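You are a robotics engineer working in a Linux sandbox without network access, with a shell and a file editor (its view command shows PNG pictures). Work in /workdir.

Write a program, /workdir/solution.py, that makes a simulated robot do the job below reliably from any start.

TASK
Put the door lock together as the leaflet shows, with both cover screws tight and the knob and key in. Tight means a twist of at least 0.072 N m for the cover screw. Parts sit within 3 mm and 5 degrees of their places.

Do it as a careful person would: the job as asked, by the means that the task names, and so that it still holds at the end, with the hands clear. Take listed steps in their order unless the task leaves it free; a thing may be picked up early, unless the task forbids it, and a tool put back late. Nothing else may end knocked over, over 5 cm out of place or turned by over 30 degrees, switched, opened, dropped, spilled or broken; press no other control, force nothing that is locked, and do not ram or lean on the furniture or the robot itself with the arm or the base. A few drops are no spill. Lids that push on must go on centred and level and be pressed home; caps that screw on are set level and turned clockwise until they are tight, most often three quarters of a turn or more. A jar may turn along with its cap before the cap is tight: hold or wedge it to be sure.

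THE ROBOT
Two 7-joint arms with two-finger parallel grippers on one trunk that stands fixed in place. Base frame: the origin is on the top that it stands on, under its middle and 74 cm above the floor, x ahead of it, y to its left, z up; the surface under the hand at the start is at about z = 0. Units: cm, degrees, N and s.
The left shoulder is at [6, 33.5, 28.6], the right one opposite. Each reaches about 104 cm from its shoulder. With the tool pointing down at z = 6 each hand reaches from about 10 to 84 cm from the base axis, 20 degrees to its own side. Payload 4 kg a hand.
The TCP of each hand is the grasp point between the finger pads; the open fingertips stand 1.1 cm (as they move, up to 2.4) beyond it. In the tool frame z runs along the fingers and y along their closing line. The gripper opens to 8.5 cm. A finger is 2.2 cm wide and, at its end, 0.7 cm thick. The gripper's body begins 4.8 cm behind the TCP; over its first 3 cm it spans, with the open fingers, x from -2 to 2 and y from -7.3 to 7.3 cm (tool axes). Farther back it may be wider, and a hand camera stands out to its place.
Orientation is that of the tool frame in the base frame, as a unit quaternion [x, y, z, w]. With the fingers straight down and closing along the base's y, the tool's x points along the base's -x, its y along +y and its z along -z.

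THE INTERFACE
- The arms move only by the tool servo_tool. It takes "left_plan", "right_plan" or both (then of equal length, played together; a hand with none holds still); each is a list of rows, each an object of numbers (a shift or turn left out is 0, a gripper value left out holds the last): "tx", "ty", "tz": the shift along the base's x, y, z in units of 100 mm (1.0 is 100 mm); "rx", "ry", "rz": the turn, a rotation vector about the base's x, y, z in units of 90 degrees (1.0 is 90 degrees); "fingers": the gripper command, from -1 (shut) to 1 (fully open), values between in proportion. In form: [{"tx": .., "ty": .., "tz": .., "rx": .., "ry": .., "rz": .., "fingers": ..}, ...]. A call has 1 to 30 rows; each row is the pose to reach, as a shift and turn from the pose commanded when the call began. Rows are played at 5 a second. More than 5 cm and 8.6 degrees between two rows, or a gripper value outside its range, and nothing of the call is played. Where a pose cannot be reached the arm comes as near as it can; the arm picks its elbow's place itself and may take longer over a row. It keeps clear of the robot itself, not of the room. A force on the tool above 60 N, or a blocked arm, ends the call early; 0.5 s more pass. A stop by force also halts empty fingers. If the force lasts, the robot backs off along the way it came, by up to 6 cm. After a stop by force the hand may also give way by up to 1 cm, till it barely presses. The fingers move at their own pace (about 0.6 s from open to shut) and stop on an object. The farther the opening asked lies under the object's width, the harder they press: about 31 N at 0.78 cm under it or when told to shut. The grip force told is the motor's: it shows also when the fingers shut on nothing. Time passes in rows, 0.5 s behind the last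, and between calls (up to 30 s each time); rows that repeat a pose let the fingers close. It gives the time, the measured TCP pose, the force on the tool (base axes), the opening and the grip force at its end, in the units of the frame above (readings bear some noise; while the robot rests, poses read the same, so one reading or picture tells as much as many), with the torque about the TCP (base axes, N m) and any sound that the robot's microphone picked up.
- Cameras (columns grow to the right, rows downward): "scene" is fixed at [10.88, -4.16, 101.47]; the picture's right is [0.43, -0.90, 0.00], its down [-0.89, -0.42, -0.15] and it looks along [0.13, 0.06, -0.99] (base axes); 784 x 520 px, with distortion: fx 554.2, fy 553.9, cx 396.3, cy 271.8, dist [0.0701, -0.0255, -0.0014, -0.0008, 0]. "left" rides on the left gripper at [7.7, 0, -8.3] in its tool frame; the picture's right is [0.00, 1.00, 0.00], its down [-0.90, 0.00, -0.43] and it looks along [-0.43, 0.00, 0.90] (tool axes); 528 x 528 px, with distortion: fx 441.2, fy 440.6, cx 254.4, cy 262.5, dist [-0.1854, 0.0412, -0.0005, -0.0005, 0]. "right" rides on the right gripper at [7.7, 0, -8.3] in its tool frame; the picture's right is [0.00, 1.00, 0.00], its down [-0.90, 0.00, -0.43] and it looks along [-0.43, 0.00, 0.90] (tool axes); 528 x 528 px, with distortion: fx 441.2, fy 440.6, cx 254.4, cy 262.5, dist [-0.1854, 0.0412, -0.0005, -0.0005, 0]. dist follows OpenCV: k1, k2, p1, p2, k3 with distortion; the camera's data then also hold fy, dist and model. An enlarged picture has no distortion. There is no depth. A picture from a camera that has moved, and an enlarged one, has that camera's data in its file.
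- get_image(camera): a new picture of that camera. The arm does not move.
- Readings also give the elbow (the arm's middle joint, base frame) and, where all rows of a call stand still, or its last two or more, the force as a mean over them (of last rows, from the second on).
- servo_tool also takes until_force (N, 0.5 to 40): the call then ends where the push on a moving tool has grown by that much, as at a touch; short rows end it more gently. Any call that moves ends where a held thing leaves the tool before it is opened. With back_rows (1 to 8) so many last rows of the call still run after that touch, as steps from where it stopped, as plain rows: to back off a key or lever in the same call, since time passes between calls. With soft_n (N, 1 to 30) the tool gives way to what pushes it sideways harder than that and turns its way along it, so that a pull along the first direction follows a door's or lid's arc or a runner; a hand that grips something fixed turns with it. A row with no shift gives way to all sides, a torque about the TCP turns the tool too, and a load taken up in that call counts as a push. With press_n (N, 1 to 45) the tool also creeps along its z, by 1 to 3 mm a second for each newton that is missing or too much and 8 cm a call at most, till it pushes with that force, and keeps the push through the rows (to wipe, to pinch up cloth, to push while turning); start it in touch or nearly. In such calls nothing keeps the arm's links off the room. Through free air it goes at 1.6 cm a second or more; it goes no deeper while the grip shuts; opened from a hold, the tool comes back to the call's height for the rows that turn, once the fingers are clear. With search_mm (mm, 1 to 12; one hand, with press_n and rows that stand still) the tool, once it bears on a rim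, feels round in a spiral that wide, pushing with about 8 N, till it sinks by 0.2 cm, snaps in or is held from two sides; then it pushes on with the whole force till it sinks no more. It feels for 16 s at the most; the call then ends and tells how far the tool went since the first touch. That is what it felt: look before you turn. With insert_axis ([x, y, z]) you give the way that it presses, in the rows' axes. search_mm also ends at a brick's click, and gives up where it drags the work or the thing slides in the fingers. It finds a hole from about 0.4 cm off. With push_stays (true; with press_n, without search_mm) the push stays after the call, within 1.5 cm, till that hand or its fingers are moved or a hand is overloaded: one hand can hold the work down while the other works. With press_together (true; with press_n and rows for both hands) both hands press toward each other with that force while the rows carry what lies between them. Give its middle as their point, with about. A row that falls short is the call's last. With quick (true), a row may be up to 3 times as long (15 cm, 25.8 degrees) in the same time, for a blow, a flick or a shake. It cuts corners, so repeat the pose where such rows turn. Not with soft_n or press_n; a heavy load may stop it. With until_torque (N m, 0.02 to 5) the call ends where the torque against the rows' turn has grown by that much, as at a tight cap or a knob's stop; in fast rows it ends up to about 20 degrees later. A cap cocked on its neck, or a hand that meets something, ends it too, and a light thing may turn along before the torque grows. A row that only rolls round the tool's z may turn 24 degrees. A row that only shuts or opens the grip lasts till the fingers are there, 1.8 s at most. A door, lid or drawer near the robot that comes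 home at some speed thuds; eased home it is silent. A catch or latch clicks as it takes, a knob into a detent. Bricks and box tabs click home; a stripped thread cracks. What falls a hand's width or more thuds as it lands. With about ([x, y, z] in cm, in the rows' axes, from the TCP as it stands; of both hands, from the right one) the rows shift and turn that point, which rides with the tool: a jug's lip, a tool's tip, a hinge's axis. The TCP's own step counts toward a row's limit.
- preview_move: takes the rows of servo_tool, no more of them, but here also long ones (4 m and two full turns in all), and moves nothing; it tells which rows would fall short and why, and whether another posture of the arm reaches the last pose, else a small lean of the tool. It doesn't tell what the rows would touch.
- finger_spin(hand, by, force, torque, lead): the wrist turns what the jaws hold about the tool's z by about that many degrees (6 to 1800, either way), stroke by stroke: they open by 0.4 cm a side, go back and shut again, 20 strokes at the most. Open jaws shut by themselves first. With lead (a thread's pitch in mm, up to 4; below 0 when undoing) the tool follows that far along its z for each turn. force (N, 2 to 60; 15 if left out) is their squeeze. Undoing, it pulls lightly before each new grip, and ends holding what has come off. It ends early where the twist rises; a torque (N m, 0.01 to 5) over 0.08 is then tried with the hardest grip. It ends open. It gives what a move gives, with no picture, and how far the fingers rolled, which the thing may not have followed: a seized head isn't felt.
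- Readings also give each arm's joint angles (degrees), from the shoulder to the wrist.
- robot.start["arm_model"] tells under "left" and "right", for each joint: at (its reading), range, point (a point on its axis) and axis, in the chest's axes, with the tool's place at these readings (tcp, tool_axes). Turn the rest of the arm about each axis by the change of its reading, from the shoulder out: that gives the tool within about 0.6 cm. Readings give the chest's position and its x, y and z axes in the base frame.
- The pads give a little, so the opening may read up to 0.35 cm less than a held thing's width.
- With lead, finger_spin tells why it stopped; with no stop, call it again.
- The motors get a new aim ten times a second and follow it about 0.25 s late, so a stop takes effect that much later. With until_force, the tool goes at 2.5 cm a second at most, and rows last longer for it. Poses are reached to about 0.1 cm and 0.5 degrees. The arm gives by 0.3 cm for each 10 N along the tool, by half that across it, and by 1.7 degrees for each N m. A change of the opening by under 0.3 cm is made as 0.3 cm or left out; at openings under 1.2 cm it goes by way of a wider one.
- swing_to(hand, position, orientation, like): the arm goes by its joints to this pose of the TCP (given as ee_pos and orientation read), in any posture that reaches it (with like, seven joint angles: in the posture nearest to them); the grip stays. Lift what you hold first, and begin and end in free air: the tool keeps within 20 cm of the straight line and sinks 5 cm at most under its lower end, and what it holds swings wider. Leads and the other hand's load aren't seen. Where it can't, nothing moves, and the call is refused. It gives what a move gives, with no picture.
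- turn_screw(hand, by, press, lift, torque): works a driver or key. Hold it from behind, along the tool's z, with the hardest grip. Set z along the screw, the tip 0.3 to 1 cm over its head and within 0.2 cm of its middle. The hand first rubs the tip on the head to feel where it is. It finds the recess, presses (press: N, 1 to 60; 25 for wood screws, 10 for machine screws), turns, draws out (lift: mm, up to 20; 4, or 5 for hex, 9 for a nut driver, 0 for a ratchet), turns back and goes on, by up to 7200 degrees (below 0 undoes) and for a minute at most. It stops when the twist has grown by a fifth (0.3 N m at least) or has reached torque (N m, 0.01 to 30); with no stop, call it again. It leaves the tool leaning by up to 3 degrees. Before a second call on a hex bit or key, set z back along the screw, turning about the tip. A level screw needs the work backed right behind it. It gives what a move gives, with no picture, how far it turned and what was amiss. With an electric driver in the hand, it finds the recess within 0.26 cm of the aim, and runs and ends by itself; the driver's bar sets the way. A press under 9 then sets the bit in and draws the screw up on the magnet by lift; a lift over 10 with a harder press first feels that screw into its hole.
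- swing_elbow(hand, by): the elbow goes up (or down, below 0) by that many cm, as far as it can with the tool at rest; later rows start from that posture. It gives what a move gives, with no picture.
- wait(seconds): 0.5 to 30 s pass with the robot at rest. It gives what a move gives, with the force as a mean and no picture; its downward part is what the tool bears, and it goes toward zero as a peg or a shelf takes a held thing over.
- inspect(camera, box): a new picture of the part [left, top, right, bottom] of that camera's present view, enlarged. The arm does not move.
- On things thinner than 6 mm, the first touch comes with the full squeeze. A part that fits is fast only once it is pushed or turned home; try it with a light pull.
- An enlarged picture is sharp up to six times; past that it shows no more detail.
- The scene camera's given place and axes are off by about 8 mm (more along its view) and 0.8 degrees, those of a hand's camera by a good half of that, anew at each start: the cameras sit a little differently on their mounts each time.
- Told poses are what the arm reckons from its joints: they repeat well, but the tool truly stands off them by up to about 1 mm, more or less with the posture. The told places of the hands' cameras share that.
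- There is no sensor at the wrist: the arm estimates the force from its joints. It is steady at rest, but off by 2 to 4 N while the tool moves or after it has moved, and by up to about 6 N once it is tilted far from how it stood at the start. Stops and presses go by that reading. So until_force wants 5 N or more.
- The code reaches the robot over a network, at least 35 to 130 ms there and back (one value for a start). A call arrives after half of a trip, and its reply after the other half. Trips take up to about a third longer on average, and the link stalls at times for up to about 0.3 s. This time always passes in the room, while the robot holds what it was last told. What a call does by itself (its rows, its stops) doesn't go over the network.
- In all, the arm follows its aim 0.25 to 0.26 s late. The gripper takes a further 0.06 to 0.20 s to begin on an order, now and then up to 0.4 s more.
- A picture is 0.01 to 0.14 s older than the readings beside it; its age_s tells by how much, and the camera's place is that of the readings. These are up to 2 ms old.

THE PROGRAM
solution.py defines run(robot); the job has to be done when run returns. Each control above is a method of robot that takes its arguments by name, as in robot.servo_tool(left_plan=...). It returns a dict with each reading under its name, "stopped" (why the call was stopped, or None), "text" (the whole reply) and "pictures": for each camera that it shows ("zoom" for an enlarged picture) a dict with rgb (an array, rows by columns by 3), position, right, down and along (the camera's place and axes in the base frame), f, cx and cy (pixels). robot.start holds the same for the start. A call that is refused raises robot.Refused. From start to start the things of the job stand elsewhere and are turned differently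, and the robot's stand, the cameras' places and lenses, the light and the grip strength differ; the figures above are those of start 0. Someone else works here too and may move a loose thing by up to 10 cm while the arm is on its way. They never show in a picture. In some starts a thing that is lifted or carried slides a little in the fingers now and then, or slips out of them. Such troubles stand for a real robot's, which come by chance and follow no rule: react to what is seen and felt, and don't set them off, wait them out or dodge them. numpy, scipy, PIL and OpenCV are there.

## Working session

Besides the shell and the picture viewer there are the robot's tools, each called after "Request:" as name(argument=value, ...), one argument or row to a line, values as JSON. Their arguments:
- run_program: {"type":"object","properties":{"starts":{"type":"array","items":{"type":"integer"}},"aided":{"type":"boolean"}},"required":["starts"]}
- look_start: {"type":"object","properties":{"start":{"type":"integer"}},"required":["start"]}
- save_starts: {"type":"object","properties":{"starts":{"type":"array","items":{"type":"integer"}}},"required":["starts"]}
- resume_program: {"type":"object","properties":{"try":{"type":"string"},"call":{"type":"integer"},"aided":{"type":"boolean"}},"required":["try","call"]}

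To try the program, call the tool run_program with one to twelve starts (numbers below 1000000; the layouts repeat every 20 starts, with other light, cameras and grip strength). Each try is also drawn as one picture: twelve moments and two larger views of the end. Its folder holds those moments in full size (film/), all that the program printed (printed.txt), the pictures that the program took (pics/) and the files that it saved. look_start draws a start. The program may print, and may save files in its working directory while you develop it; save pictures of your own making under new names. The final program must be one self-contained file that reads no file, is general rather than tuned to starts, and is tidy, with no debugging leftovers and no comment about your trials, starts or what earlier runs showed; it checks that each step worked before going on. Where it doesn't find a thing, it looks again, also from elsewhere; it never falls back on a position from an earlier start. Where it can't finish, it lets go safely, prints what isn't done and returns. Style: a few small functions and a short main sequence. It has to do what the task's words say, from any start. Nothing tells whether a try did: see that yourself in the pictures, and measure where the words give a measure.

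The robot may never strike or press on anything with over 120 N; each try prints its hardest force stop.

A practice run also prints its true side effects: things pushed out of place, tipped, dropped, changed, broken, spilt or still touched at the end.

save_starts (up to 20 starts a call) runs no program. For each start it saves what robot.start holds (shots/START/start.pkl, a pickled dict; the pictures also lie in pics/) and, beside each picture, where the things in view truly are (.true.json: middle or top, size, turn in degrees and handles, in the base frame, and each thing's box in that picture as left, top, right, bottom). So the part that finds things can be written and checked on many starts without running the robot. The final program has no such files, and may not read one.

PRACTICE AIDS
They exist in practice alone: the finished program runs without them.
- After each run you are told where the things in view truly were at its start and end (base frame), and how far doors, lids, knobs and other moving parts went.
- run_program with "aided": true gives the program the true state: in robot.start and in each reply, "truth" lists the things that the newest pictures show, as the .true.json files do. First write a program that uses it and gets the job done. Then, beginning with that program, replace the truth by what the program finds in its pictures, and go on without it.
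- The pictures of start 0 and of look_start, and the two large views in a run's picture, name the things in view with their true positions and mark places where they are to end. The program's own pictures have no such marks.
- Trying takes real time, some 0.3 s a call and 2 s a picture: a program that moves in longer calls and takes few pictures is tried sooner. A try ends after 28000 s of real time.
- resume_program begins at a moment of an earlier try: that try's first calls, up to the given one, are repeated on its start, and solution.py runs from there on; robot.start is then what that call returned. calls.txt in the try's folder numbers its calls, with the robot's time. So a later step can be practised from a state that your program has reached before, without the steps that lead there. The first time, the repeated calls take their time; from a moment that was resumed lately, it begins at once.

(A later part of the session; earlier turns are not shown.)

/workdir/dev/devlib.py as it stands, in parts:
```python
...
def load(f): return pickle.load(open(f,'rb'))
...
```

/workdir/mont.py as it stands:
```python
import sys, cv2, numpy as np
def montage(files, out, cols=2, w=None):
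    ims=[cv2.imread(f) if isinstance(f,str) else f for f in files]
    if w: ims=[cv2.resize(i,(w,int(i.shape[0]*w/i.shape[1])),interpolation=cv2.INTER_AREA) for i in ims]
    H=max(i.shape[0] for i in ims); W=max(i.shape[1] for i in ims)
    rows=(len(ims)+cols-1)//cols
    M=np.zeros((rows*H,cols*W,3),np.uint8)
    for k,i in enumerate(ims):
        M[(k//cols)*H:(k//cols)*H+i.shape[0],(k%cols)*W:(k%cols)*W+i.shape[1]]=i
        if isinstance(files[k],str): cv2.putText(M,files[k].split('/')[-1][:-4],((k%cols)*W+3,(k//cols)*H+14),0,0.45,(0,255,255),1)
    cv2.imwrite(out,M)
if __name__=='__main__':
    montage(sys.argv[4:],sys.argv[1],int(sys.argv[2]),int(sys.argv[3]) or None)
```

```bash
cd /workdir; cp solution.py tmp/final_070.py; cmp solution.py runs/070_start143/solution.py && echo same; timeout 100 grep -rh --include=*.txt --include=*.log "twist has grown" runs | cut -c1-500 | awk '{k=substr($0,1,25); if(!(k in s)){s[k]=1; print}}' | tail -8; for s in 133 134 135 136 137 138 139 140 141 142 143; do echo "$s: $(grep turn_screw runs/070_start$s/calls.txt | tr '\n' ';')"; done
```

```text
same
[373]   STOP turn_screw the twist has grown
[373] driver True the twist has grown click
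[384]   STOP turn_screw the twist has grown
[384] driver True the twist has grown click
[461]   STOP turn_screw the twist has grown
[461] driver True the twist has grown click
[473]   STOP turn_screw the twist has grown
[473] driver True the twist has grown click
133: 389 720.6 s turn_screw;401 755.5 s turn_screw;
134: 440 728.4 s turn_screw;452 762.3 s turn_screw;
135: 433 682.8 s turn_screw;445 715.8 s turn_screw;
136: 455 713.4 s turn_screw;467 747.0 s turn_screw;
137: 432 615.3 s turn_screw;444 650.9 s turn_screw;
138: 383 609.7 s turn_screw;395 644.0 s turn_screw;
139: 355 599.2 s turn_screw;367 630.7 s turn_screw;
140: 355 542.0 s turn_screw;367 572.6 s turn_screw;
141: 398 646.6 s turn_screw;410 677.3 s turn_screw;
142: 345 549.0 s turn_screw;357 584.5 s turn_screw;
143: 558 954.4 s turn_screw;570 987.5 s turn_screw;
```

View /workdir/runs/070_start143/film.png

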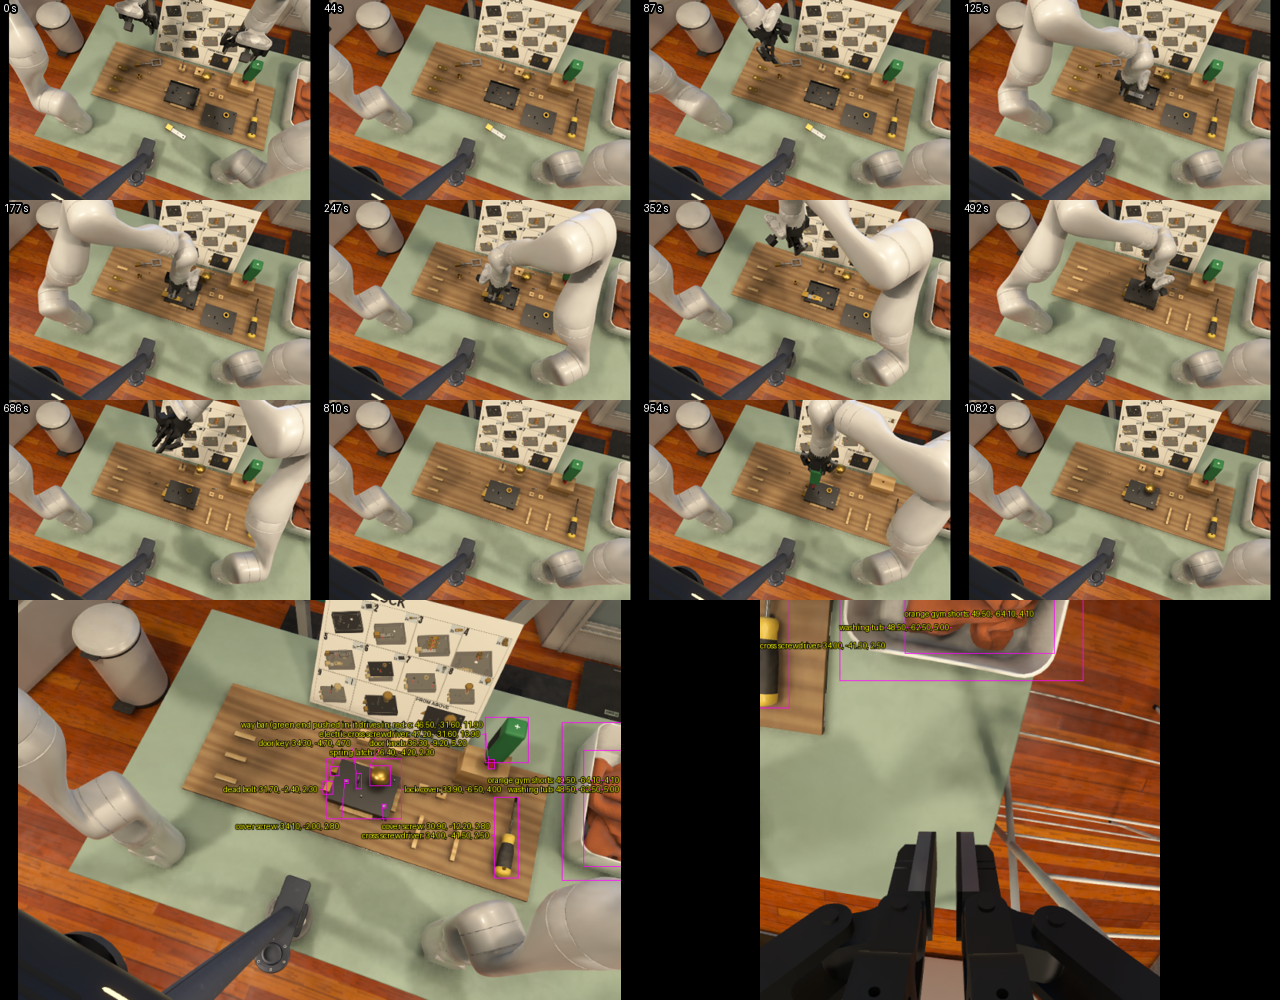

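```bash
cd /workdir && p=runs/070_start143/pics; ls $p/*.png | wc -l; awk '$2>430 && $2<940' runs/070_start143/calls.txt | awk 'NR==1||0{print} {l=$0} END{print l}'; f=$(ls $p/*_zoom.png | awk -F/ '{n=$NF+0; if(n>=360 && n<=610) print}'); echo $f | wc -w; timeout 100 python3 mont.py tmp/m.png 10 170 $f
```

```text
213
280 430.5 s servo_tool
557 924.9 s servo_tool
47
```

View /workdir/tmp/m.png

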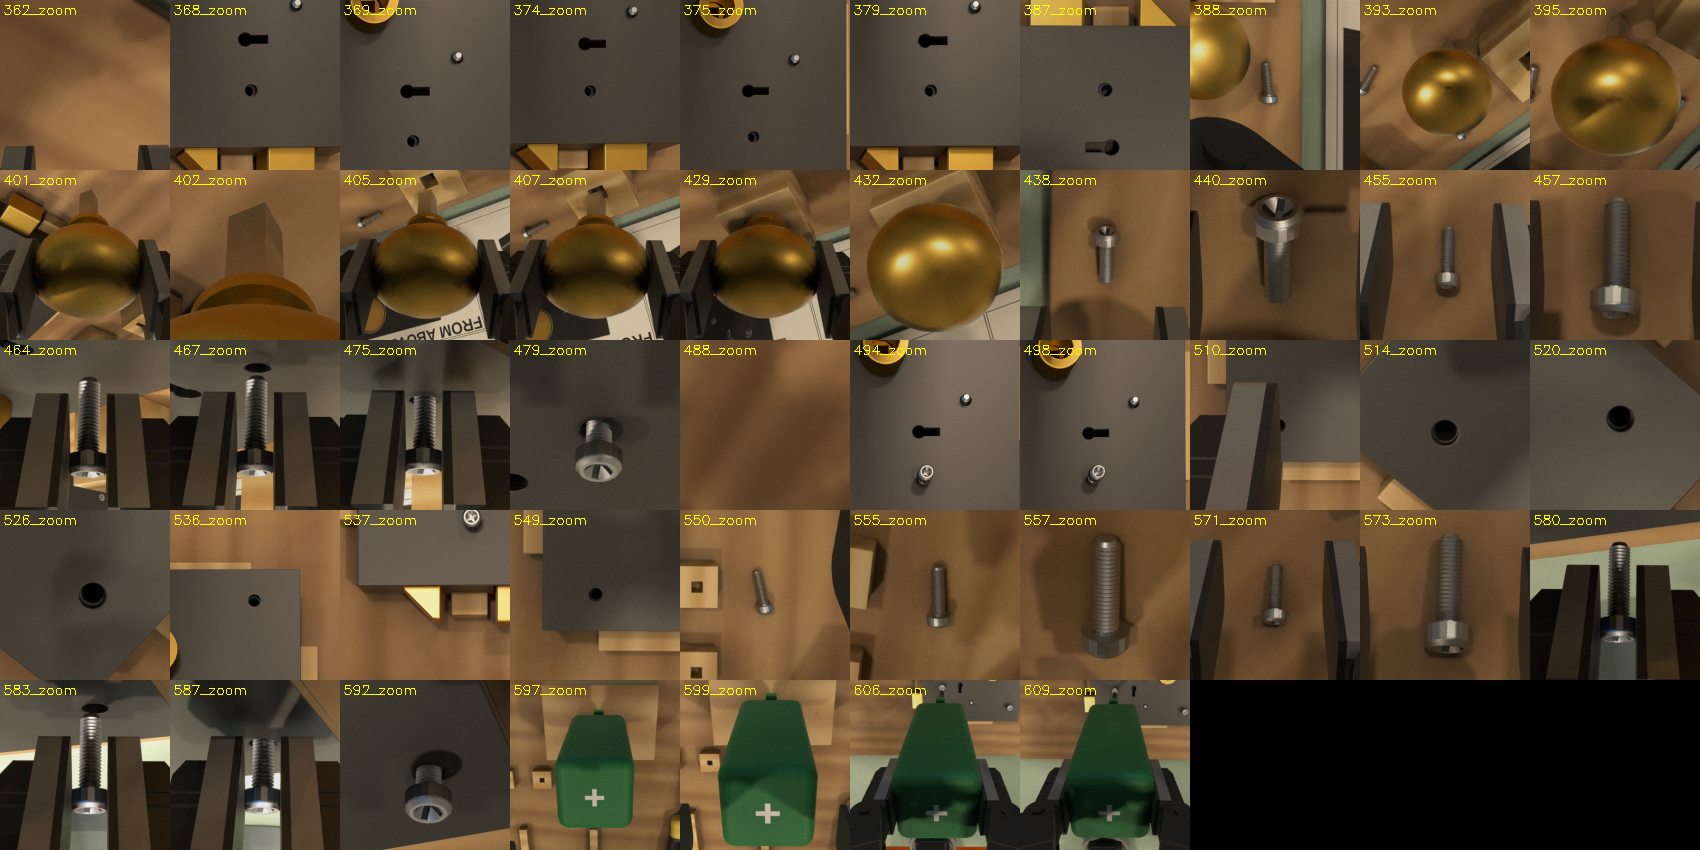

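```bash
cd /workdir && timeout 60 python3 - <<'E'
import json,numpy as np
for n in (362,388,440,488,550,557):
    j=json.load(open(f'runs/070_start143/pics/{n}_zoom.json'))
    from PIL import Image
    w,h=Image.open(f'runs/070_start143/pics/{n}_zoom.png').size
    p=np.array(j['position']);d=np.array(j['along'])+np.array(j['right'])*(w/2-j['cx'])/j['f']+np.array(j['down'])*(h/2-j['cy'])/j['f']
    print(n,(p+d*(1.3-p[2])/d[2]).round(1))
E
for s in 133 134 135 136 137 138 139 140 141 142 143; do timeout 100 python3 mont.py tmp/z$s.png 15 110 $(ls runs/070_start$s/pics/*_zoom.png | sort -t/ -k4 -n); done
```

```text
362 [48.7  8.7  1.3]
388 [ 50.3 -17.7   1.3]
440 [ 50.6 -18.3   1.3]
488 [44.4 15.8  1.3]
550 [ 42.3 -20.1   1.3]
557 [ 42.2 -20.2   1.3]
```

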